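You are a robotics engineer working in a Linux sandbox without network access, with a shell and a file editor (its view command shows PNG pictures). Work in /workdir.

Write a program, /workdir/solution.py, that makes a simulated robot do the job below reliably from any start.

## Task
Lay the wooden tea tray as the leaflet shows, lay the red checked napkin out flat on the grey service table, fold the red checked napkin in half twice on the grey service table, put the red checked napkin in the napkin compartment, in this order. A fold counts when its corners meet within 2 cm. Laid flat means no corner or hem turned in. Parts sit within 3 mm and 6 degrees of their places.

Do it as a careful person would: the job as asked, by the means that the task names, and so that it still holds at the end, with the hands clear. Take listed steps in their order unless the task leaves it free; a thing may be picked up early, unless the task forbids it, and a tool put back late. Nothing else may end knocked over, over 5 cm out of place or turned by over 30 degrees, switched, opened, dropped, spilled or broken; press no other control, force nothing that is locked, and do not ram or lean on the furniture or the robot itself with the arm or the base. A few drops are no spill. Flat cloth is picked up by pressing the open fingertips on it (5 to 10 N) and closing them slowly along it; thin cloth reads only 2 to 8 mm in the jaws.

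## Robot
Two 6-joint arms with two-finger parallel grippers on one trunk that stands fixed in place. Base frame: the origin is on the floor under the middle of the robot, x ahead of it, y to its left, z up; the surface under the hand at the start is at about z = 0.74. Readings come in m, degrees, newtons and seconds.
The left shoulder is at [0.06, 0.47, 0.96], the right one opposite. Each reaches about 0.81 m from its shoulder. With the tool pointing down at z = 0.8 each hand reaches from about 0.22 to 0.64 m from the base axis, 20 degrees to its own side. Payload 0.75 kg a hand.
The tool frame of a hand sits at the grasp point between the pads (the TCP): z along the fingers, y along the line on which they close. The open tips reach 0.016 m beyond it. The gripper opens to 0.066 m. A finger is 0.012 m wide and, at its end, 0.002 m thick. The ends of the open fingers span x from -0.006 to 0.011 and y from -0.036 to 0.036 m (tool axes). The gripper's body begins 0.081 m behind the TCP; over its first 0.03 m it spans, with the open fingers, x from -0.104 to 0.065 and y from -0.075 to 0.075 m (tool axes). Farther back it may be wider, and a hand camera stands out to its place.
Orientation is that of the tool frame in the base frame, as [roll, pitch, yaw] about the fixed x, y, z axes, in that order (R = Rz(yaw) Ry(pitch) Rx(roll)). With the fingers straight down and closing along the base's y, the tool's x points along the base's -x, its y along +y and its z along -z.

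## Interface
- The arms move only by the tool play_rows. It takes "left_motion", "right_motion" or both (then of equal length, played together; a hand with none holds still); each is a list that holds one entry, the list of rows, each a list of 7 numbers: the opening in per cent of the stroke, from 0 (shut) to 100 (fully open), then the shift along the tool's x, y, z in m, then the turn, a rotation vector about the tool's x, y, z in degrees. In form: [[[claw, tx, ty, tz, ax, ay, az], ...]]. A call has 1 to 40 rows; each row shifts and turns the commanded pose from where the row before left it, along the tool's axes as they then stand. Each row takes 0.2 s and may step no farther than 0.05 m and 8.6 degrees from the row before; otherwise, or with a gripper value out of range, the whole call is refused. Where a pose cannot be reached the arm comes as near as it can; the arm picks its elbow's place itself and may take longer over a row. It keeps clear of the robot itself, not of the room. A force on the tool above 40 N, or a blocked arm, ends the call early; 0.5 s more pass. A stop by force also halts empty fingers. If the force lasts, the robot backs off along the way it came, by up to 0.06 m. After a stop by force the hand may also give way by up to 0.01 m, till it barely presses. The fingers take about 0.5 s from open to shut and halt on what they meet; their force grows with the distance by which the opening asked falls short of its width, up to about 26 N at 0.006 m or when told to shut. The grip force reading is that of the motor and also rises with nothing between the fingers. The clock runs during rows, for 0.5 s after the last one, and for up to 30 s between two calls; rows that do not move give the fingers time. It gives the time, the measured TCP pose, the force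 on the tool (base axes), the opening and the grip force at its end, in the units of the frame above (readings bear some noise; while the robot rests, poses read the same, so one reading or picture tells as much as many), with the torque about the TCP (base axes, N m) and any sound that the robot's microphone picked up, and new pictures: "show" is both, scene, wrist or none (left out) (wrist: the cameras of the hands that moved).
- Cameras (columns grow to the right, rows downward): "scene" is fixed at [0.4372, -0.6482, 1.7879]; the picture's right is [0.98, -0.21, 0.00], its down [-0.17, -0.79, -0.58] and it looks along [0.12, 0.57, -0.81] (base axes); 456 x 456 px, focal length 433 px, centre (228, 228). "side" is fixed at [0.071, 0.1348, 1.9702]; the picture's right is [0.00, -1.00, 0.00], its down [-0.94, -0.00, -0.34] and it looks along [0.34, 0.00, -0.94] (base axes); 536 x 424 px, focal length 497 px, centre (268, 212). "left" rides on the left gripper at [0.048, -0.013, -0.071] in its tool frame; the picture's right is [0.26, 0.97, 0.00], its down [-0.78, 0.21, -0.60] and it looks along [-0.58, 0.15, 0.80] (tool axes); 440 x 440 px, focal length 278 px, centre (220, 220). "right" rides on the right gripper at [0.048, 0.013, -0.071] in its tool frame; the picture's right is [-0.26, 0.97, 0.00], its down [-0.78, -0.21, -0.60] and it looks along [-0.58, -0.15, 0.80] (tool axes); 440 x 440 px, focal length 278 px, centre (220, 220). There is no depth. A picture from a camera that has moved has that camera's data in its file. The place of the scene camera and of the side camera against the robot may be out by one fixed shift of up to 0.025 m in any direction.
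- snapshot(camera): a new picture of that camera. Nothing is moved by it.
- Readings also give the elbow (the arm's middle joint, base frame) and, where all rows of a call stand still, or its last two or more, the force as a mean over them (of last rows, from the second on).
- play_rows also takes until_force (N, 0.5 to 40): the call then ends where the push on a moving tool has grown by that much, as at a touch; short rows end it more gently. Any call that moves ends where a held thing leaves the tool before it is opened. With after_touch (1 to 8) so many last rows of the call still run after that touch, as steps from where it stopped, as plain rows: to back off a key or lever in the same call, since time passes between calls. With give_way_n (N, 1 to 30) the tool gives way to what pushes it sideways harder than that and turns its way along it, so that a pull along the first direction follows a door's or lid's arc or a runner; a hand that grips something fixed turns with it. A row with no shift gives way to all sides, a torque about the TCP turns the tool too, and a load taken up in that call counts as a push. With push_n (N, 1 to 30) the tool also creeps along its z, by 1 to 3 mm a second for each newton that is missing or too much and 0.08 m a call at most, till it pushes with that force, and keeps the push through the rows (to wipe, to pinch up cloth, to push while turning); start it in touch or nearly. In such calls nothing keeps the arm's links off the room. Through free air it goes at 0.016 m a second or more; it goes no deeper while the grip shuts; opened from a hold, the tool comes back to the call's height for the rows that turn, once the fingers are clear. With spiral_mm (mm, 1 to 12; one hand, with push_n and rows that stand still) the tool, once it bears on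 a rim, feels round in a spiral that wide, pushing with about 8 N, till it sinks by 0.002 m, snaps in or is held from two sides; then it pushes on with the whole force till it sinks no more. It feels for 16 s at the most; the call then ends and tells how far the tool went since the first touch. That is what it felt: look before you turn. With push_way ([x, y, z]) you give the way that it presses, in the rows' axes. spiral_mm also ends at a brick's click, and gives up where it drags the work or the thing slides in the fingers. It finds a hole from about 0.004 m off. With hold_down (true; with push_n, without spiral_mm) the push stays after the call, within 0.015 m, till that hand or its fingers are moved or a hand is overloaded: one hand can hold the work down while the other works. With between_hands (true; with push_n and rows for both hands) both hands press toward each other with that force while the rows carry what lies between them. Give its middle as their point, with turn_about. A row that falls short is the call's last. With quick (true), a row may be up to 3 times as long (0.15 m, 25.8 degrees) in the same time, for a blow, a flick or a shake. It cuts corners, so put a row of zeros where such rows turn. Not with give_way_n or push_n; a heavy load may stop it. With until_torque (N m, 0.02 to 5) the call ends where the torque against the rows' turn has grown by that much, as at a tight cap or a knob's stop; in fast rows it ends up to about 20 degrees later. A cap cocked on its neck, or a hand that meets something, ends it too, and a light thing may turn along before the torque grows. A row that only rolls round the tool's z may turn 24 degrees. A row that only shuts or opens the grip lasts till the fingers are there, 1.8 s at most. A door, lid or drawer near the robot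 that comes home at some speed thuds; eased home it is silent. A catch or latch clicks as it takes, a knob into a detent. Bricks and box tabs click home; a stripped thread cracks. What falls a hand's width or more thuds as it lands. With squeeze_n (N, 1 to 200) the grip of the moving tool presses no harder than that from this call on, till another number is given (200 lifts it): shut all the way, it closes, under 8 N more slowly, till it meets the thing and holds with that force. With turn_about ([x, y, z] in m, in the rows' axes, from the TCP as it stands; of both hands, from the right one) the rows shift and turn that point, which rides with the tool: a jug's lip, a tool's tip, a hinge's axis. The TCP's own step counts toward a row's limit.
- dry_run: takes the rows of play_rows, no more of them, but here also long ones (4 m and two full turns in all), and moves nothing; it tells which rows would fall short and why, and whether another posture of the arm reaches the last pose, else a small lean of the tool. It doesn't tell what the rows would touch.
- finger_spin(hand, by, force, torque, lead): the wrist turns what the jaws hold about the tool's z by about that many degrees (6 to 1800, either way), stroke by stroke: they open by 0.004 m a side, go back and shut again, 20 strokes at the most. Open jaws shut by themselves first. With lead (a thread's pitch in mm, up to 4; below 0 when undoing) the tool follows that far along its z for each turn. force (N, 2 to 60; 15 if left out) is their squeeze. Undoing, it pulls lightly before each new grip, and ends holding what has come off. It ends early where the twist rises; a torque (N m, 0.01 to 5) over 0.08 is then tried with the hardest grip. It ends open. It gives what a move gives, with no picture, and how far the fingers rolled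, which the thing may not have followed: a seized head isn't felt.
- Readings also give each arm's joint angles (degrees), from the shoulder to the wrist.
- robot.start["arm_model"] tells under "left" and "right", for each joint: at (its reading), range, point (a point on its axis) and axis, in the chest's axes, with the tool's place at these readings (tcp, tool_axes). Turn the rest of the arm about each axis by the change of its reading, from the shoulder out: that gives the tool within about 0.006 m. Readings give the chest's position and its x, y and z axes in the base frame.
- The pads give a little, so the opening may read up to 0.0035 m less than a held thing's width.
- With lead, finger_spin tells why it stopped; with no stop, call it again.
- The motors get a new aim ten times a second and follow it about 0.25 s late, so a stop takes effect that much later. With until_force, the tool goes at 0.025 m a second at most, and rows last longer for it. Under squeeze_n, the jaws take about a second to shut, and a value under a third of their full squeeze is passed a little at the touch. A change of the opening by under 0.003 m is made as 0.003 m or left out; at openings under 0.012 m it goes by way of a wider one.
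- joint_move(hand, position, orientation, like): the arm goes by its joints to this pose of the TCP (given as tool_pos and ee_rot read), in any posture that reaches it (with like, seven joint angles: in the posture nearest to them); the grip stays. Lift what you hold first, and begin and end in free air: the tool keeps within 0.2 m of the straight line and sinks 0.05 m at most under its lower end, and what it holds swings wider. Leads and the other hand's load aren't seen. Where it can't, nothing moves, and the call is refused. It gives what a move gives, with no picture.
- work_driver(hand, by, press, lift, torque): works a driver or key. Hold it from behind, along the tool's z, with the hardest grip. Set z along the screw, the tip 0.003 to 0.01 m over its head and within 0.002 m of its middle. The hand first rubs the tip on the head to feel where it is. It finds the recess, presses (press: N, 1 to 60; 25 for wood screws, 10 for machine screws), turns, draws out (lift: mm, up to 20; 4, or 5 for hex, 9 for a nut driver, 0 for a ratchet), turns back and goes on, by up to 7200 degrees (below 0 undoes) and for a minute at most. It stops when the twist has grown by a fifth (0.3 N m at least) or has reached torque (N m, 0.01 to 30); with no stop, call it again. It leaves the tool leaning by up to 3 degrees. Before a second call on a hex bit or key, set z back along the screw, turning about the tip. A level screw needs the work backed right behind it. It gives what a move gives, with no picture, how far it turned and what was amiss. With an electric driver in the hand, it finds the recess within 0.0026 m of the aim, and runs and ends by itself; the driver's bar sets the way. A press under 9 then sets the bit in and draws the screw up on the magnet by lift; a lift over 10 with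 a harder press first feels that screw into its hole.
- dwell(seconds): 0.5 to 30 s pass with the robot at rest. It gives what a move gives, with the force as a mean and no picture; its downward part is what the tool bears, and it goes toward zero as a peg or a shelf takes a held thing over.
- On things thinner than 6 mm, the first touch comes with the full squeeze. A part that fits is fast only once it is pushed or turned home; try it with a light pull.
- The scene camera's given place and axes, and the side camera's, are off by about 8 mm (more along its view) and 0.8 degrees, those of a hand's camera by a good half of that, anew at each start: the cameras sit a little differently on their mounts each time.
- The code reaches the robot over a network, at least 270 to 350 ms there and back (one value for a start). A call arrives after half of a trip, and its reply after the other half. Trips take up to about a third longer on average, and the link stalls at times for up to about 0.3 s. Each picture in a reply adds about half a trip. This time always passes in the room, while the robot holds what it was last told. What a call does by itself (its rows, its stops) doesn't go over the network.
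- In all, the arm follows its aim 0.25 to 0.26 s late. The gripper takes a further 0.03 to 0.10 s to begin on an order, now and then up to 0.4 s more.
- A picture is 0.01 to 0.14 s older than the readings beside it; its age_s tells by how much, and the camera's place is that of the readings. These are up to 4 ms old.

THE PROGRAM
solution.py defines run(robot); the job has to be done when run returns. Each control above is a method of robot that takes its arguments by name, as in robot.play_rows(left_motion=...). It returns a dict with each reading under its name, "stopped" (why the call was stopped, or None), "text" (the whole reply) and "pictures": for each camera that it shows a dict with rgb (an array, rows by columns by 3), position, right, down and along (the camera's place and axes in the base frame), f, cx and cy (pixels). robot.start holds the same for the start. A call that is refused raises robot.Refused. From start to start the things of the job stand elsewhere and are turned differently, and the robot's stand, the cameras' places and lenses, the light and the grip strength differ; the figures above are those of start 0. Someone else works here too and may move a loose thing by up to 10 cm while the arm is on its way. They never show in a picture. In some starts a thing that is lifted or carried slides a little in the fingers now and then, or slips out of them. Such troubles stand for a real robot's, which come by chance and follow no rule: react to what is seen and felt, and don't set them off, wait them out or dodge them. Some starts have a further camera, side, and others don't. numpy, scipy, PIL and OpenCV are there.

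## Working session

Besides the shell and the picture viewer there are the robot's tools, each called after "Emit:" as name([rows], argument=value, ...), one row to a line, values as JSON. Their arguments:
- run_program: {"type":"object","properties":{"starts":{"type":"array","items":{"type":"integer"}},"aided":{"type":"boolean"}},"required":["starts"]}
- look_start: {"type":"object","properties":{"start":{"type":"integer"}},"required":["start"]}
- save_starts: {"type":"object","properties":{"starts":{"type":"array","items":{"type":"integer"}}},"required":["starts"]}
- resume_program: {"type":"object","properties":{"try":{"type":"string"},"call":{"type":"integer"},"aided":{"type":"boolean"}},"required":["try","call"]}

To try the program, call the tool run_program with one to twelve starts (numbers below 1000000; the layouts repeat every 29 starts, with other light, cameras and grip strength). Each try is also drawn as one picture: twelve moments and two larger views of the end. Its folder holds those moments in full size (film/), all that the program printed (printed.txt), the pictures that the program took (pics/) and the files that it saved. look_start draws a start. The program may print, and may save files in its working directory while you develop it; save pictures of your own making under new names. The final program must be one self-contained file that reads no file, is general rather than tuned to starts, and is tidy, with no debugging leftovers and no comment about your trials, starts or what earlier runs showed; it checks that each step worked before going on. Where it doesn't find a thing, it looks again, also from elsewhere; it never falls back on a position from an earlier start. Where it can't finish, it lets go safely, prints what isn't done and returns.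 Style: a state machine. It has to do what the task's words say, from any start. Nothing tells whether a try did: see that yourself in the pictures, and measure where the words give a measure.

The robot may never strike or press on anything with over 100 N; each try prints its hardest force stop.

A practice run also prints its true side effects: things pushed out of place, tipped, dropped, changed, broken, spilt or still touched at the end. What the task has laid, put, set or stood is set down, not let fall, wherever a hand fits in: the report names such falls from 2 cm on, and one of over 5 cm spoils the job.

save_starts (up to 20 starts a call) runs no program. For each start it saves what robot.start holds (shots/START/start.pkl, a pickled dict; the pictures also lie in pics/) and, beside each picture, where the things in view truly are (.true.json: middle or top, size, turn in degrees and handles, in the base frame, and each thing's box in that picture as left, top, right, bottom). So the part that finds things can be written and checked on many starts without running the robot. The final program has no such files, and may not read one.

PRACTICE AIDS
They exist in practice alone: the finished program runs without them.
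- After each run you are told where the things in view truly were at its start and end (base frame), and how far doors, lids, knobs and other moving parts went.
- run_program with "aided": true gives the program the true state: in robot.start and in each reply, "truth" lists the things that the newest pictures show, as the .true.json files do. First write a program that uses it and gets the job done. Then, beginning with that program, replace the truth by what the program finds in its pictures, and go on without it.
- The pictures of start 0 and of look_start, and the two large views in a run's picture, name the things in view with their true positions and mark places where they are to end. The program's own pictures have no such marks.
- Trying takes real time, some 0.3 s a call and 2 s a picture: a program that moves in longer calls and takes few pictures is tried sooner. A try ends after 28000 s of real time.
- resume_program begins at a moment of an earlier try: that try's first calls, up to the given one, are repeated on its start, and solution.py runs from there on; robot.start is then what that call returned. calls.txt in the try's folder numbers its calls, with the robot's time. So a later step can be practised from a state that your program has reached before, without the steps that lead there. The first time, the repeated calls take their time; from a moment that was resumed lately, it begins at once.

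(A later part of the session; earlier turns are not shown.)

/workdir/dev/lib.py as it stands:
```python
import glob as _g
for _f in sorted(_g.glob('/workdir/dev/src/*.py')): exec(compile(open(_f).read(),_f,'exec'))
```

```bash
cd /workdir/dev; cat src/f_napkin.py src/g_folding.py src/h_parts.py src/i_handling.py src/y_job.py
```

```text
# ---------------------------------------------------------------- seeing the napkin

NAPKIN_SIDE = 0.322


def disc(radius):
    size = 2 * int(round(radius)) + 1
    return cv2.getStructuringElement(cv2.MORPH_ELLIPSE, (size, size))


def largest_patch(mask):
    labels, count = ndimage.label(mask)
    if count == 0:
        return mask.astype(bool)
    return labels == 1 + np.argmax(np.bincount(labels.ravel())[1:])


def red_and_pale(view, plan, clear):
    """Two maps over a plan, each 1 at its threshold: the napkin's red checks, and its pale stripes and hem."""
    smooth = np.log(cv2.GaussianBlur(view.rgb.astype(np.float32), (0, 0), 0.8) + 4)
    pixels = view.project(plan.points)
    colour = np.dstack([sample(smooth[..., k], pixels) for k in range(3)])
    r, g, b = np.moveaxis(colour, 2, 0)
    rough = ((r - g) - 1.5 * np.maximum(g - b, 0) > 0.3) & clear
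    gap = plan.cell * ndimage.distance_transform_edt(~(rough | ((r - b > 0.35) & clear)))
    around = (gap > 0.015) & (gap < 0.05) & clear
    table = np.median(colour[around], 0) if around.any() else np.full(3, np.median(g))
    r, g, b = np.moveaxis(colour - table, 2, 0)
    return ((r - g) - 2 * np.maximum(g - b, 0)) / 0.35, (r + (r - g) - 2 * np.maximum(g - b - 0.1, 0)) / 0.35


class Cloth:
    """The napkin's footprint on a level plane round a point, put together from one or more pictures."""

    def __init__(self, views, near, span=0.36, z=TABLE_Z + 0.001):
        self.plan = plan = Plan(near[:2] - span, near[:2] + span, 0.0015, z)
        weight, red, pale = 1e-6, 0.0, 0.0
        for view in views:
            sight, clear = plan.points - view.camera.p, plan.laid(view, view.clear) > 0.99
            share = clear * (-sight[..., 2] / np.sum(sight ** 2, -1) ** 1.5) ** 2
            maps = np.clip(red_and_pale(view, plan, clear), -1, 2)
            weight, red, pale = weight + share, red + share * maps[0], pale + share * maps[1]
        self.seen, self.red, self.pale = weight > 1e-3, red / weight, pale / weight
        checks = cv2.morphologyEx((self.red > 1).astype(np.uint8), cv2.MORPH_OPEN, disc(1))
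        core = largest_patch(cv2.morphologyEx(checks, cv2.MORPH_CLOSE, disc(7)))
        border = (ndimage.distance_transform_edt(~core) < 0.02 / plan.cell) & (self.pale > 1)
        whole = cv2.morphologyEx((core | border).astype(np.uint8), cv2.MORPH_CLOSE, disc(2))
        self.mask = ndimage.binary_fill_holes(largest_patch(cv2.morphologyEx(whole, cv2.MORPH_OPEN, disc(2))))
        self.area = self.mask.sum() * plan.cell ** 2
        if self.area < 0.001:
            raise Trouble("the napkin is not in sight")
        contour = max(cv2.findContours(self.mask.astype(np.uint8), cv2.RETR_EXTERNAL, cv2.CHAIN_APPROX_NONE)[0], key=len)
        self.rim = plan.at(contour[:, 0, ::-1])
        self.centre = plan.points[self.mask].mean(0)
        self.yaw = wrap(cv2.minAreaRect(self.rim[:, :2].astype(np.float32))[2], 90)
        self.corners = np.array([self.corner(self.yaw + diagonal) for diagonal in (45, 135, 225, 315)])

    def corner(self, diagonal):
        """Where the two stretches of the rim meet that run up to its farthest point along a bearing."""
        tip = self.rim[np.argmax(self.rim @ heading(diagonal))]
        away = self.rim - tip
        distance, side = np.linalg.norm(away, axis=1), away @ heading(diagonal + 90)
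        normals, offsets = [], []
        for sign in (1, -1):
            points = self.rim[(distance > 0.008) & (distance < 0.05) & (sign * side > 0), :2]
            if len(points) < 5:
                return tip
            normal = np.linalg.svd(points - points.mean(0), full_matrices=False)[2][1]
            normals.append(normal)
            offsets.append(normal @ points.mean(0))
        crossing = at_height(np.linalg.lstsq(np.array(normals), np.array(offsets), rcond=None)[0], tip[2])
        return crossing if norm(crossing - tip) < 0.01 else tip

    def edge(self, start, way, breadth=0.025):
        """How far the cloth reaches from a point along a direction, and how wide a red strip runs along it there.

        The strip is the lower of two layers, showing beyond the pale hem of the upper one.
        """
        steps = np.arange(-0.08, 0.4, 0.0005)
        across = np.linspace(-breadth, breadth, 21)[:, None, None] * np.cross(UP, way)
        cells = self.plan.cells(start + steps[:, None] * way + across)[..., ::-1]
        inside = sample(self.mask.astype(np.float32), cells) > 0.5
        lines, last = np.arange(len(cells)), np.max(np.arange(len(steps)) * inside, 1)
        beyond = cells[lines, np.minimum(last + 10, len(steps) - 1)]
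        lines = lines[(last > 50) & (sample(self.seen.astype(np.float32), beyond) > 0.99)]
        if len(lines) < 4:
            raise Trouble("an edge of the napkin is hidden")
        inward = np.median(sample(self.red, cells[lines[:, None], last[lines, None] - np.arange(6, 50)]), 0)
        hem = inward < 0.6 * np.maximum.accumulate(np.maximum(inward, 1.5))
        return float(np.median(steps[last[lines]])), 0.0005 * (6 + np.argmax(np.r_[hem, True]))


# ---------------------------------------------------------------- handling the napkin

def facing(forward, lean):
    """Tool axes with the camera behind, the fingers leaning forward, and the jaws closing across that."""
    return spin(forward) @ turn([0, -lean, 0]) @ DOWN


def toe(axes):
    """The point between the finger ends that meets the table first, in the tool frame."""
    return TIP - [0.005 * np.clip(axes[2, 0] / 0.1, -1, 1), 0, 0]


def standing_on(point, axes):
    return Pose(point - axes @ toe(axes), axes)


@dataclass
class Span:
    """Both hands on one line over the table, the left one ahead along its bearing, the jaws closing across it."""
    centre: np.ndarray
    bearing: float
    length: float
    leans: tuple
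    cameras_inward: tuple = (False, False)

    def outward(self, hand):
        return heading(self.bearing) * (1 if hand == "left" else -1)

    def end(self, hand, height=0.0):
        return at_height(self.centre + self.length / 2 * self.outward(hand), TABLE_Z + height)

    def through(self, left, right):
        return replace(self, centre=(left + right) / 2, bearing=bearing(left - right), length=norm(level(left - right)))

    def upright(self, hand, height=0.0):
        """A hand's pose at its end of the line, with both fingertips equally high."""
        index, outward = HANDS.index(hand), self.outward(hand)
        lean = self.leans[index]
        return standing_on(self.end(hand, height), facing(bearing(outward), -lean) if self.cameras_inward[index]
                           else facing(bearing(-outward), lean))

    def pose(self, hand, height):
        """The same, rolled about the line no more than the hand's reach demands."""
        upright = self.upright(hand, height)
        rolled = (upright.turned(turn(roll * self.outward(hand)), self.end(hand, height))
                  for roll in sorted(range(-55, 56), key=abs))
        return next((pose for pose in rolled if within_reach(hand, pose)), upright)

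    def poses(self, height):
        return {hand: self.pose(hand, height) for hand in HANDS}


def press_down(rig, goals, opening, push):
    """Sets the open fingertips on the cloth, both of a hand equally; gives the options that keep them pressed."""
    rig.settle({hand: goal.raised(0.014) for hand, goal in goals.items()}, within=0.0015, tries=2)
    paths = {}
    for hand, goal in goals.items():
        outward = unit(level(goal.p - SHOULDERS[hand]))
        braced = goal.turned(turn(0.8 * np.cross(UP, outward)), goal(TIP))
        paths[hand] = [goal.raised(0.006), braced.shifted(-0.003 * outward - 0.004 * UP)]
    rig.follow(paths, step=0.005, rest=1)
    pressed = {"push_n": push, "push_way": unit(sum(-goal.R[2] for goal in goals.values())).tolist()}
    rig.grip(goals, opening, 3, **pressed)
    level_fingers(rig, goals, pressed)
    return pressed


def level_fingers(rig, goals, pressed):
    """Rocks the pressed hands until the line between the fingertips slopes as in the goal poses."""
    for _ in range(2):
        errors = {hand: turn_vector(goals[hand].R @ rig[hand].pose.R.T) @ unit(np.cross(goals[hand].R[:, 1], UP))
                  for hand in goals}
        if max(map(abs, errors.values())) < 0.25:
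            return
        rows = {}
        for hand, error in errors.items():
            axes, claw = rig[hand].pose.R, 100 * rig[hand].claw / FULL_OPENING
            roll = axes.T @ unit(np.cross(axes[:, 1], UP)) * (error + 0.2 * np.sign(error)) * (abs(error) >= 0.25)
            rows[hand] = [[claw, *(TIP - turn(roll) @ TIP), *roll]] + 2 * [[claw] + 6 * [0]]
        rig.play(rows, **pressed)


def gather(rig, hands, pressed, pinned=None):
    """Shuts the pressed fingers slowly; with `pinned`, the finger on that side stays where it is."""
    rows = {}
    for hand in hands:
        widths = np.r_[np.linspace(rig[hand].claw, 0.0125, 9), 0.004, 0.004]
        toward = np.zeros(3) if pinned is None else rig[hand].pose.R.T @ pinned
        rows[hand] = [[100 * after / FULL_OPENING * (after > 0.01), *toward * (before - after) / 2, 0, 0, 0]
                      for before, after in zip(widths, widths[1:])]
        rig[hand].direction[1] = -1
    rig.play(rows, **pressed)


def look_at_edges(rig, span, opening):
    """Hovers low over both ends of a span; gives for each the cloth's edge and the breadth of its bare lower layer."""
    rig.follow({hand: [span.pose(hand, 0.12), span.pose(hand, 0.055)] for hand in HANDS}, opening, rest=1, show=True)
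    found, views = {}, dict(rig.views)
    for hand in HANDS:
        end, outward, pictures = span.end(hand), span.outward(hand), [views[hand]]
        for aside in (0.025, -0.025, None):
            try:
                reach, strip = Cloth(pictures, end, 0.1).edge(end, outward, 0.018)
                break
            except Trouble:
                if aside is None:
                    raise
                rig.go(hand, span.pose(hand, 0.08).shifted(aside * outward), rest=1, show=True)
                pictures.append(rig.views[hand])
        found[hand] = end + reach * outward, strip
    return found


def lay_down(rig, span, way, travel):
    """Draws the hanging napkin along the table until the hands arrive at the span, and lets go of it."""
    stations = [replace(span, centre=span.centre - share * travel * way).poses(height)
                for share, height in ((1, 0.152), (0.67, 0.125), (0.42, 0.085), (0.17, 0.035), (0, 0.012))]
    rig.follow({hand: [stations[0][hand]] for hand in HANDS}, step=0.02, rest=2)
    rig.follow({hand: [station[hand] for station in stations[1:]] for hand in HANDS}, step=0.02, rest=1)
    held = {hand: rig[hand].opening for hand in HANDS}
    rig.grip(HANDS, 0.022, 1)
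    rig.follow({hand: [stations[-1][hand].shifted(ahead * way + up * UP)
                       for ahead, up in ((0.012, 0.006), (0.03, 0.025), (0.02, 0.13))] for hand in HANDS}, step=0.012)
    return held


# ---------------------------------------------------------------- the tea things

@dataclass(frozen=True, eq=False)
class Part:
    """A round tea thing in its own frame: the origin under its middle, the pot's handle along x."""
    name: str
    height: float
    radius: float           # with all that stands out from it
    grip_height: float      # of the finger ends
    grip_aside: float       # from its axis, along the line on which the jaws close
    width: float            # between the jaws
    opening: float          # of the jaws on their way to it
    place: np.ndarray       # in the tray's frame


POT = Part("teapot", 0.08, 0.071, 0.0735, 0.0318, 0.0025, 0.02, LARGE_MAT)
INFUSER = Part("infuser", 0.048, 0.029, 0.042, 0.0, 0.058, FULL_OPENING, LARGE_MAT + 0.026 * UP)
LID = Part("lid", 0.03, 0.029, 0.015, 0.0, 0.015, 0.036, LARGE_MAT + 0.074 * UP)
CUP = Part("cup", 0.062, 0.029, 0.042, 0.0, 0.056, FULL_OPENING, SMALL_MAT)
PARTS = (POT, INFUSER, LID, CUP)
HANDLE_BEARING = -90.0      # on the tray; the spout then points at the small mat


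# ---------------------------------------------------------------- planning grips and ways

HAND_BALLS = np.array([[0, y, -0.095, 0.024] for y in (-0.052, -0.026, 0, 0.026, 0.052)]
                      + [[-0.045, 0, -0.105, 0.025], [-0.078, 0, -0.1, 0.03], [0.048, 0, -0.078, 0.022],
                         [0, 0, -0.135, 0.035], [0, 0, -0.17, 0.03], [0, 0, -0.2, 0.035]])
FINGER_BALLS = np.array([[0.003, 0.003, 0.008, 0.008], [0, 0.008, -0.012, 0.014], [-0.002, 0.013, -0.04, 0.022]])
PLATFORM_FRONT, PLATFORM_TOP = 0.178, 0.83


def hand_balls(pose, opening):
    """Centres and radii of balls that cover a hand."""
    finger = FINGER_BALLS + [0, opening / 2, 0, 0]
    balls = np.concatenate([HAND_BALLS, finger, finger * [1, -1, 1, 1]])
    return pose(balls[:, :3]), balls[:, 3]


def rise_needed(centres, radii, obstacles, margin=0.012):
    """How far balls have to be lifted to clear the robot's platform and the standing parts."""
    foot = centres[..., 2] - radii
    rise = np.where(centres[..., 0] - radii < PLATFORM_FRONT + margin / 2, PLATFORM_TOP + margin - foot, 0.0)
    for part, pose in obstacles.items():
        near = np.linalg.norm((centres - pose.p)[..., :2], axis=-1) < radii + part.radius + margin
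        rise = np.maximum(rise, near * (pose.p[2] + part.height + margin - foot))
    return np.maximum(rise.max(-1), 0.0)


def grip_pose(part, foot, forward, lean, side=1):
    point = foot + part.grip_height * UP + side * part.grip_aside * heading(forward + 90)
    axes = facing(forward, lean)
    return standing_on(point, axes) if part.grip_aside else Pose(point - axes @ TIP, axes)


def awkwardness(hand, pose, opening, obstacles):
    """A cost for having the hand at a pose and above it; infinite where it can't be there."""
    if not (within_reach(hand, pose) and within_reach(hand, pose.raised(0.055))):
        return np.inf
    joints, (centres, radii) = joints_of(hand, pose), hand_balls(pose, opening)
    outward = np.max(np.abs(centres[:, 1]) + radii) - max(0.6, abs(pose.p[1]) + 0.03)
    return (abs(joints[5]) / 90 + abs(joints[3]) / 30 + max(45 - joints[2], 0) / 10 + 100 * max(outward, 0)
            + 400 * rise_needed(centres, radii, obstacles, 0.008))


def plan_grip(hand, part, source, goal, obstacles, keep_turn):
    """The tool's poses for taking a part at one pose and setting it down, upright, at another."""
    best = (np.inf, None, None)
    change = bearing(goal.R[:, 0]) - bearing(source.R[:, 0])
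    for lean in range(0, 46, 5):
        if lean / 6 > best[0]:
            break
        for side in (1, -1) if part.grip_aside else (1,):
            forwards = range(-180, 180, 10)
            takes = {f: grip_pose(part, source.p, f, lean, side) for f in forwards}
            puts = {f: grip_pose(part, goal.p, f + change * keep_turn, lean, side) for f in forwards}
            taking = {f: awkwardness(hand, takes[f], part.opening, obstacles) for f in forwards}
            putting = {f: awkwardness(hand, puts[f], part.opening, obstacles) for f in forwards}
            for first in forwards:
                last = first if keep_turn else min(putting, key=putting.get)
                cost = lean / 6 + taking[first] + putting[last]
                if cost < best[0]:
                    best = cost, takes[first], puts[last]
    if best[1] is None:
        raise Trouble(f"the {hand} hand can't take the {part.name} there")
    return best[1:]


def low_route(hand, part, held, start, end, obstacles, floor):
    """Poses that carry a part upright from start to end, round the other parts and no higher than need be."""
    turning = wrap(bearing(end.R[:, 1]) - bearing(start.R[:, 1]))
    natural = joints_of(hand, end)[[0, 5]] - joints_of(hand, start)[[0, 5]]
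    turning += 360 * np.round((natural[0] - natural[1] - turning) / 360)
    first, last, shares = (start @ held).p, (end @ held).p, np.linspace(0, 1, 25)
    across, best = unit(np.cross(UP, last - first)), (np.inf, None)
    for early, late in product((0, 0.06, -0.06, 0.12, -0.12, 0.2, -0.2), repeat=2):
        bow = 3 * shares * (1 - shares) * (early * (1 - shares) + late * shares)
        feet = level(first) + shares[:, None] * level(last - first) + bow[:, None] * across + TABLE_Z * UP
        poses = [start.turned(spin(share * turning), first).shifted(foot - first) for share, foot in zip(shares, feet)]
        rises = []
        for pose, foot in zip(poses, feet):
            centres, radii = hand_balls(pose, part.width)
            rises.append(max(rise_needed(centres, radii, obstacles), floor(foot),
                             rise_needed(foot[None] + part.radius * UP, np.array([part.radius]), obstacles)))
        gaps = np.linalg.norm(feet[:, None] - feet, axis=-1)
        rises = np.max(ndimage.maximum_filter1d(rises, 3) - 1.5 * gaps, 1)
        route = [pose.raised(rise) for pose, rise in zip(poses, rises)]
        cost = np.trace(gaps, 1) + 8 * rises.max() + 4 * rises.mean()
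        if cost < best[0]:
            cost += 0.2 * sum(not within_reach(hand, pose) for pose in route) + 10 * max(np.abs(feet[1:-1, 1]).max() - 0.55, 0)
            best = min(best, (cost, route), key=lambda option: option[0])
    return best[1]


# ---------------------------------------------------------------- the job

HOME = {"left": Pose(np.array([0.33, 0.40, 1.08]), turn([0, 15, 0]) @ DOWN),
        "right": Pose(np.array([0.30, -0.33, 1.05]), turn([0, 12, 0]) @ DOWN)}
PARKED = {"left": Pose(np.array([0.30, 0.44, 1.0]), DOWN), "right": Pose(np.array([0.27, -0.50, 1.0]), DOWN)}
TRAY_VIEWS = {"right": [(0.28, 0, 60), (0.22, 20, 20), (0.22, 0, -25), (0.28, 0, -70)],
              "left": [(0.36, 35, -60), (0.42, 20, 0), (0.34, 35, 60), (0.30, 40, 125)]}


class Job:
    def __init__(self, robot):
        self.rig = Rig(robot)
        self.tray = None

    def survey(self):
        """Finds the tray, and with it the true places of the hand cameras and the arms' joint offsets."""
        rig, sightings, mounts = self.rig, [], {hand: [] for hand in HANDS}

        def sight(hand):
            arm = rig[hand]
            mounts[hand].append(locate_camera(rig.views[hand].picture, arm.given_mount, FULL_OPENING))
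            arm.mount = max(mounts[hand], key=lambda found: found[1])[0]
            view = arm.view(rig.views[hand].picture)
            near, span = (np.array([0.45, -0.25]), 0.25) if self.tray is None else (self.tray.p, 0.08)
            fit = fit_tray(view, spot_tray(view, near, span))
            print(hand, 'tray', fit.support, fit.seen, mounts[hand][-1][1])
            if fit.support > 0.8 and fit.seen > 0.3:
                sightings.append((hand, arm.reading, view, fit))
                start = self.tray or Pose(at_height(fit.pose.p, TABLE_Z), spin(bearing(fit.pose.R[:, 0])))
                self.tray = calibrate(rig, sightings, start)

        rig.follow({hand: [HOME[hand]] for hand in HANDS}, opening=FULL_OPENING, rest=1, show=True)
        sight("right")
        for hand, views in TRAY_VIEWS.items():
            for distance, lean, roll in views:
                pose = viewpoint(rig[hand], self.tray([0.05, 0, 0.01]), distance, lean, roll)
                if pose:
                    rig.go(hand, pose, rest=1, show=True)
                    sight(hand)
            rig.go(hand, rig[hand].pose.raised(0.04), PARKED[hand])
```

```bash
cd /workdir/dev; cat xp.py xq.py
```

```text
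"""cloth experiments"""
from lib import *
import os,sys,glob,pickle
np.set_printoptions(precision=3,suppress=True)
MOCK=os.getcwd()=='/tmp/mock'
def start_no(): 
    import re; m=re.search(r'start(\d+)',os.getcwd()); return int(m.group(1)) if m else int(sys.argv[1])
def level_axes(forward,lean): return spin(forward)@turn([0,-lean,0])@DOWN
def tip_pose(point,R): return Pose(point-R@TIP,R)
def reaching(hand,point,R,about,tilt=0):
    for t in sorted(range(-55,56,1),key=lambda a:abs(a-tilt)):
        P=tip_pose(point,turn(about*t)@R)
        if within_reach(hand,P) and joints_of(hand,P)[2]>33: return P
    print('  NO TILT',hand,point); return tip_pose(point,R)
def pair(c,beta,sep,z,leans=(0,0),flip=False,free=True):
    c=at_height(c,TABLE_Z+z); A={'left':level_axes(beta,-leans[0]) if flip else level_axes(beta+180,leans[0]),'right':level_axes(beta,leans[1])}
    P={h:c+sg*sep/2*heading(beta) for h,sg in zip(HANDS,(1,-1))}
    return {h:reaching(h,P[h],A[h],heading(beta)) if free else tip_pose(P[h],A[h]) for h in HANDS}
def lay(end,way,beta,sep,leans0,leans1,travel,top,flip=False,low=.012):
    mix=lambda x,y,a:np.array(x)*(1-a)+np.array(y)*a
    return [pair(at_height(end,0)-way*travel*(1-a),beta,sep,low+(top-low)*b,mix(leans0,leans1,a),flip) for a,b in((0,1),(.25,.8),(.55,.48),(.8,.18),(1,0))]
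class X(Job):
    def __init__(s,robot):
        super().__init__(robot); s.r=robot
    def N(s): return s.r.truth['red checked napkin']
    def C(s): return np.array(s.N()['own_corners'])
    def snap(s,tag,cams=('side','scene')):
        s.r.tag=tag
        for c in cams:
            if c in s.r.start['pictures']: s.r.snapshot(camera=c)
        C=s.C(); d=lambda i,j:round(norm(C[i]-C[j])*1000)
        print(tag,C[:,:2].tolist(),'top',s.N()['top_z'],'open',s.N()['lies_open'],'d',[d(0,1),d(1,2),d(2,3),d(3,0),d(0,2),d(1,3)])
    def roll(s,h): return np.degrees(s.rig[h].pose.R[2,1])
    def state(s,tag,hands,stop=None):
        print(' ',tag,*['%s z%.1f r%.1f w%.1f f%.0f F%.0f |'%(h[0],(s.rig[h].pose(TIP)[2]-.74)*1000,s.roll(h),s.rig[h].opening*1000,s.rig[h].squeeze,s.rig[h].force[2]) for h in hands],(stop or '')[:70])
    def pinch(s,G,width=0.05,push=6,rows=8,tag='pinch',ff=.8):
        rig=s.rig; s.r.tag=tag
        for h in G:
            if not within_reach(h,G[h]): print('  UNREACH',h,joints_of(h,G[h]))
        st=rig.follow({h:[G[h].raised(.12),G[h].raised(.03)] for h in G},opening=width,rest=1,show=True)
        if st: print('  ST',st)
        rig.settle({h:G[h].raised(.015) for h in G},within=.0015,tries=2)
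        pre={h:G[h].turned(turn(ff*heading(90+bearing(G[h].p-SHOULDERS[h]))),G[h](TIP)) for h in G}
        st=rig.follow({h:[G[h].raised(.004),pre[h].raised(-.006)] for h in G},step=.007,rest=1); s.state('down',G,st)
        way=list(map(float,unit(sum(g.R.T@-UP for g in G.values()))))
        st=rig.grip(G,width,3,push_n=push,push_way=way); s.state('press',G,st)
        for k in range(2):
            if max(abs(s.roll(h)) for h in G)<.25: break
            R={}
            for h in G:
                ax=rig[h].pose.R.T@unit(np.cross(rig[h].pose.R[:,1],UP)); r=s.roll(h); v=-ax*(r+.2*np.sign(r))*(abs(r)>=.25)
                R[h]=[[100*width/FULL_OPENING,*(TIP-turn(v)@TIP),*v]]+2*[[100*width/FULL_OPENING]+6*[0]]
            st=rig.play(R,push_n=push,push_way=way); s.state('level',G,st)
        ramp=list(np.linspace(width,.0125,rows+1)[1:])+[0,0]
        st=rig.play({h:[[100*w/FULL_OPENING]+6*[0] for w in ramp] for h in G},push_n=push,push_way=way,show=True); s.state('shut',G,st)
        for h in G: rig[h].direction[1]=-1
        s.tips={h:rig[h].pose(TIP) for h in G}
        st=rig.follow({h:[Pose(at_height(rig[h].pose.p,G[h].p[2]+.03),G[h].R)] for h in G},opening=0,step=.008,rest=1,show=True); s.state('lifted',G,st)
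        return all(rig[h].opening>.0007 for h in G)
    def keys(s,K,tag,step=.02,cams=('scene',),**kw):
        s.r.tag=tag; st=s.rig.follow({h:[k[h] for k in K] for h in K[0]},step=step,show=True,**kw); s.state(tag,K[0],st); s.snap(tag,cams)
    def let_go(s,G,way,tag):
        rig=s.rig; s.r.tag=tag
        rig.grip(G,.022,1)
        rig.follow({h:[G[h].shifted(.012*way).raised(.006),G[h].shifted(.03*way).raised(.025),G[h].shifted(.02*way).raised(.13)] for h in G},step=.012)
    def hover(s,tag,c=(.38,.05)):
        s.r.tag=tag; P=pair(np.array(c),90,.36,.25,(0,0))
        s.rig.follow({h:[P[h]] for h in P},opening=FULL_OPENING,rest=1,show=True)
        s.snap(tag)
    def calib(s):
        for f in sorted(glob.glob(f'/workdir/runs/*_start{start_no()}/log.pkl'))[::-1]:
            try: n=[e['notes'] for e in pickle.load(open(f,'rb')) if isinstance(e,dict) and 'cal' in e.get('notes',{})][-1]
            except Exception: continue
            for h in HANDS: a=s.rig[h]; a.offsets,a.shift,p,R=n['cal'][h]; a.mount=Pose(p,R)
            s.tray=Pose(*n['tray']); s.r.note(**n); return
        if MOCK: s.tray=Pose(np.array([.44,-.28,.74]))
        s.survey(); T=s.r.truth.get('wooden tea tray')
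        print('tray',(s.tray.p-T['centre'])[:2]*1000,bearing(s.tray.R[:,0])); s.r.note(cal={h:(s.rig[h].offsets,s.rig[h].shift,s.rig[h].mount.p,s.rig[h].mount.R) for h in HANDS},tray=(s.tray.p,s.tray.R))
    def see(s,tag,c=(.38,.05),cams=('side','scene')):
        s.r.tag=tag; P=pair(np.array(c),90,.36,.25,(0,0))
        s.rig.follow({h:[P[h]] for h in P},opening=FULL_OPENING,rest=1,show=True)
        V=list(s.rig.views.values()); s.snap(tag,cams)
        if MOCK:
            import types; C=np.array([[.5,.2,.741],[.34,.2,.741],[.34,-.1,.741],[.5,-.1,.741]])
            return types.SimpleNamespace(corners=C,centre=C.mean(0),yaw=0,edge=lambda *a:.08)
        return Cloth(V)
    def sweep(s,pin,way,width=.045,push=3,tilt=3,tag='sweep'):
        """inner finger pins at pin; the outer one lies along way"""
        rig=s.rig; s.r.tag=tag; h='right'; b=bearing(way)+90
        R=turn(heading(b)*tilt)@level_axes(b,5); G=tip_pose(at_height(pin+way*width/2,TABLE_Z),R)
        rig.go(h,G.raised(.12),G.raised(.04),opening=width,rest=1,show=True); rig.settle({h:G.raised(.03)},within=.0015,tries=2)
        st=rig.go(h,G.raised(.008),G.raised(-.003),step=.007,rest=1,show=True); s.state('down',[h],st)
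        down=list(map(float,R.T@-UP)); st=rig.grip([h],width,3,push_n=push,push_way=down); s.state('press',[h],st)
        ramp=np.r_[np.linspace(width,.0125,9),0.004,0.004]; d=R.T@-way
        rows=[[100*(w if w>.005 else 0)/FULL_OPENING,*(d*(a-w)/2),0,0,0] for a,w in zip(ramp,ramp[1:])]
        st=rig.play({h:rows},push_n=push,push_way=down,show=True); s.state('shut',[h],st); rig[h].direction[1]=-1
        s.held=rig[h].pose(TIP)
        st=rig.go(h,Pose(at_height(rig[h].pose.p,G.p[2]+.025),level_axes(b,5)),opening=0,step=.008,rest=1,show=True); s.state('lifted',[h],st)
        return rig[h].opening>.0007
"""cloth experiments, second set"""
from xp import *
SPH=np.array([[0,y,-.095,.024] for y in(-.052,-.026,0,.026,.052)]+[[-.045,0,-.105,.025],[-.078,0,-.1,.03],[.048,0,-.078,.022],[0,0,-.135,.035],[0,0,-.17,.03],[0,0,-.2,.035],[0,.025,-.055,.022],[0,-.025,-.055,.022],[0,0,-.02,.02]])
def balls(h,P):
    j=joints_of(h,P); el=SHOULDERS[h]+UPPER_ARM*(spin(j[0])@turn([0,-j[1],0]))[:,0]; w=P([0,0,-.2])
    return np.r_[P(SPH[:,:3]),w+np.linspace(.15,1,7)[:,None]*(el-w)],np.r_[SPH[:,3],[.035]*7]
def clearance(A,B):
    (a,ra),(b,rb)=balls('left',A),balls('right',B); return (np.linalg.norm(a[:,None]-b,axis=2)-ra[:,None]-rb).min()
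def floor_gap(h,P): a,r=balls(h,P); return (a[:,2]-r)[:11].min()-TABLE_Z
def tilted(h,point,R,about=None):
    ax=np.cross(unit(level(point-SHOULDERS[h])),UP) if about is None else about
    for t in sorted(range(-60,61),key=abs):
        P=tip_pose(point,turn(ax*t)@R)
        if within_reach(h,P): return P
    print('  NO TILT',h,point); return tip_pose(point,R)
def see(s,tag,c=(.38,.05),cams=('scene',)):
    s.r.tag=tag; P=Span(np.array([*c,0]),90,.36,(0,0)).poses(.25)
    s.rig.follow({h:[P[h]] for h in P},opening=FULL_OPENING,rest=1,show=True)
    V=list(s.rig.views.values()); s.snap(tag,cams)
    if MOCK:
        import types; C=np.array([[.42,.2,.741],[.26,.2,.741],[.26,-.12,.741],[.42,-.12,.741]])
        return types.SimpleNamespace(corners=C,centre=C.mean(0),yaw=0,edge=lambda *a:(.08,.01))
    return Cloth(V,np.array([*c,0]))
def edges(s,span,w):
    if MOCK: return {h:(span.end(h)+.01*span.outward(h),.01) for h in HANDS}
    E=look_at_edges(s.rig,span,w); return E
def grab(s,span,w,push=6):
    rig=s.rig; G={h:span.upright(h) for h in HANDS}
    pressed=press_down(rig,G,w,push); gather(rig,HANDS,pressed)
    span=span.through(*[rig[h].pose(toe(G[h].R)) for h in HANDS])
    st=rig.follow({h:[span.pose(h,.03)] for h in HANDS},opening=0,step=.008,rest=1)
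    return span if all(rig[h].opening>.0007 for h in G) else None
def fold1(s,y=.06,b=90):
    rig=s.rig; cl=see(s,'start',(.42,.05),()); C=cl.corners[np.argsort(cl.corners@heading(cl.yaw+90))]
    span=Span(None,0,0,(8,8)).through(C[2:].mean(0),C[:2].mean(0)); span.length-=.03
    s.r.tag='pinch'; E=edges(s,span,.045); span=span.through(*[E[h][0]-.015*span.outward(h) for h in HANDS])
    span=grab(s,span,.045)
    if not span: raise Trouble('no pinch')
    end=replace(span,centre=np.array([max(.41,s.tray.p[0]-.208+.175),max(.02,s.tray.p[1]+.123+.172),0]),bearing=b,leans=(10,20))
    s.r.tag='F1 low'; rig.follow({h:[replace(span,leans=(12,18)).pose(h,.16)] for h in HANDS},step=.02)
    lay_down(rig,end,heading(b-90),.24); return see(s,'F1 done',(.38,.06),())
def sweep(s,h,pin,inward,forward,lean,roll,w=.05,push=5,via=None):
    """roll<0: outer finger lower"""
    rig=s.rig; pin=at_height(pin,TABLE_Z)
    for l in range(lean,55):
        R=facing(forward,l); G=standing_on(pin-inward*w/2,R).turned(turn(roll*np.cross(UP,inward)),pin)
        if within_reach(h,G): break
    o='left' if h=='right' else 'right'; cl=lambda P:round(1000*clearance(**dict(zip('AB',(P,rig[o].pose) if h=='left' else (rig[o].pose,P)))))
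    rig.go(h,G.raised(.1).shifted(0 if via is None else via),G.raised(.04),opening=w,rest=1,show=True)
    pressed=press_down(rig,{h:G},w,push); z0=rig[h].pose(toe(R))
    gather(rig,[h],pressed,inward); p=rig[h].pose(toe(R)); w0=rig[h].opening
    print('  sweep',h,'lean',l,'clear',cl(G),cl(G.raised(.04)),'floor',round(floor_gap(h,G)*1000),'land',np.round((z0+inward*w/2-pin)*1000,1),'shut',np.round((p-pin)*1000,1),'w',w0)
    return at_height(rig[h].pose(TIP),TABLE_Z),facing(forward,l)
def mirror(P,m,n): return P-2*((P-m)@n)*n
def report(s,tag,cam='scene'):
    s.r.tag=tag; s.r.snapshot(camera=cam); rig=s.rig; A,B=[rig[h].pose(TIP) for h in HANDS]; u=unit(level(A-B)); n=np.cross(UP,u); C=s.C()
    P=np.round(np.c_[(C-B)@u,(C-B)@n,(B-C)[:,2]]*1000).astype(int); d=np.linalg.norm(C[:,None]-C,axis=2)*1000
    print('R',tag,'sep',round(norm(A-B)*1000),'w',*[round(rig[h].opening*1e4) for h in HANDS],'|',*[','.join(map(str,p if p[2]>60 else p[:2])) for p in P],'| max',round(d.max()) if d.max()<200 else (round(d[0,3]),round(d[1,2])))
def rolled(span,h,z,want):
    P=span.upright(h,z); ax=heading(span.bearing)
    for r in sorted(range(-60,61),key=lambda r:abs(r-want)):
        Q=P.turned(turn(r*ax),span.end(h,z))
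        if within_reach(h,Q): return Q
    print('  NOREACH',h,span.centre,z); return P
BASE=((.22,.152),(.148,.125),(.092,.085),(.037,.035),(0,.012))
def lay2(s,end,way,prof=BASE,roll=0):
    sg=np.sign(np.cross(heading(end.bearing),-UP)@-way)
    K=[{h:rolled(replace(end,centre=end.centre-d*way),h,z,sg*roll*min(1,i/2)) for h in HANDS} for i,(d,z) in enumerate(prof)]
    s.rig.follow({h:[K[0][h].raised(.012),K[0][h]] for h in HANDS},step=.02,rest=1)
    st=s.rig.follow({h:[k[h] for k in K[1:]] for h in HANDS},step=.02,rest=1)
    if st: print('  STOP',st[:80])
    return K[-1]
def relift(s,end,way,back=.08):
    s.rig.follow({h:[replace(end,centre=end.centre-f*back*way).pose(h,z) for f,z in((.3,.08),(1,.17))] for h in HANDS},step=.025)
def release(s,P,way):
    s.rig.grip(HANDS,.022,1)
    s.rig.follow({h:[P[h].shifted(a*way+u*UP) for a,u in((.012,.006),(.03,.025),(.02,.13))] for h in HANDS},step=.012)
def carry(s,cl,pin,z=.05,low=.016,tilt=3):
    rig=s.rig; box=s.tray(COMPARTMENT); rig.go('left',PARKED['left'])
    way=heading(cl.yaw-90); P=cl.centre+way*(cl.edge(cl.centre,way,.015)[0]-pin)
    ok=s.sweep(P,way,tilt=tilt)
    if not ok: print('no pinch3'); return
    def one(p,z,b=0): return tip_pose(at_height(p,TABLE_Z+z),level_axes(b,5))
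    Y=np.array([0,1,0]); E=one(box-(.088-pin)*Y,low); s.r.tag='C low'
    rig.go('right',one(box+.16*Y,z),one(box+.07*Y,z),one(box-.02*Y,.035),E,step=.02,rest=1)
    rig.grip(['right'],.025,2); rig.go('right',E.shifted(-.008*Y).raised(.03),E.raised(.12),step=.012)
    s.r.tag='C done'; rig.go('right',viewpoint(rig['right'],box,.28,0,0),opening=FULL_OPENING,rest=1,show=True); rig.go('right',PARKED['right']); rel(s,'C done')
def rel(s,tag):
    s.r.tag=tag; s.r.snapshot(camera='scene'); C=s.C(); d=np.linalg.norm(C[:,None]-C,axis=2)*1000
    print('R',tag,*[','.join(map(str,p)) for p in np.round((C-C[2:].mean(0))[:,:2]*1000).astype(int)],'| max',round(d.max()),'top',s.N()['top_z'])
COMB=((.26,.158),(.17,.135),(.10,.09),(.04,.037),(0,.012))
def fold1b(s,x,y,prof=COMB,li=.012,shift=0):
    rig=s.rig; cl=see(s,'start',(.42,.05),()); C=cl.corners[np.argsort(cl.corners@heading(cl.yaw+90))]
    if not MOCK: C=s.C()[[1,2,0,3]]
    span=Span(None,0,0,(8,8)).through(C[2:].mean(0),C[:2].mean(0)); span.length-=.03; span.centre=span.centre-shift*heading(span.bearing-90)
    s.r.tag='pinch'; E=edges(s,span,.045); span=span.through(E['left'][0]-li*span.outward('left'),E['right'][0]-.012*span.outward('right'))
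    span=grab(s,span,.045)
    if not span: raise Trouble('no pinch')
    end=replace(span,centre=np.array([x,y,0]),bearing=90,leans=(10,20)); way=heading(0)
    rig.follow({h:[replace(span,leans=(12,18)).pose(h,.17)] for h in HANDS},step=.02)
    P=lay2(s,end,way,prof); report(s,'F1 low'); release(s,P,way)
def double(s,outer,n,w,drop,push,nudge,lean=10,extra=0):
    """outer: where the outer finger's pad lands; n: inward; drop: outer finger lower by"""
    rig=s.rig; h='right'; R=facing(bearing(n)-90,lean); ax=np.cross(UP,n)
    inner=at_height(outer+w*n,TABLE_Z+.001); flat=standing_on(inner-w/2*n,R)
    G=flat.turned(turn(-np.degrees(drop/w)*ax),inner)
    rig.go(h,G.raised(.04).shifted(-nudge*n),opening=w)
    if nudge>0:
        A=flat.turned(turn(3*ax),inner); pressed=press_down(rig,{h:A.shifted(-nudge*n)},w,3)
        for k in range(2):
            err=(A.p-rig[h].pose.p)@n
            if err>.001: rig.go(h,rig[h].pose.shifted((err+.001)*n),step=.005,rest=1,**pressed)
        P=rig[h].pose; pressed['push_n']=push
        rig.go(h,P.turned(G.R@P.R.T,P(toe(R))+w/2*n),rest=1,**pressed); level_fingers(rig,{h:G},pressed)
    else: pressed=press_down(rig,{h:G},w,push)
    p0=rig[h].pose(toe(R)); roll=np.degrees(rig[h].pose.R[2,1]); s.r.snapshot(camera=h)
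    gather(rig,[h],pressed,n*(1+extra)); p1=rig[h].pose(toe(R)); w1=rig[h].opening
    rig.go(h,standing_on(at_height(p1,TABLE_Z+.04),R),opening=0,step=.01,rest=1,show=True)
    return R,p1,'land %.1f z%.1f roll %.1f inner moved %.1f w %.1f/%.1f'%((p0-w/2*n-outer)@n*1000,(p0[2]-.74)*1000,roll,((p1-p0)@n+w1/2-w/2)*1000,w1*1000,rig[h].opening*1000)
```

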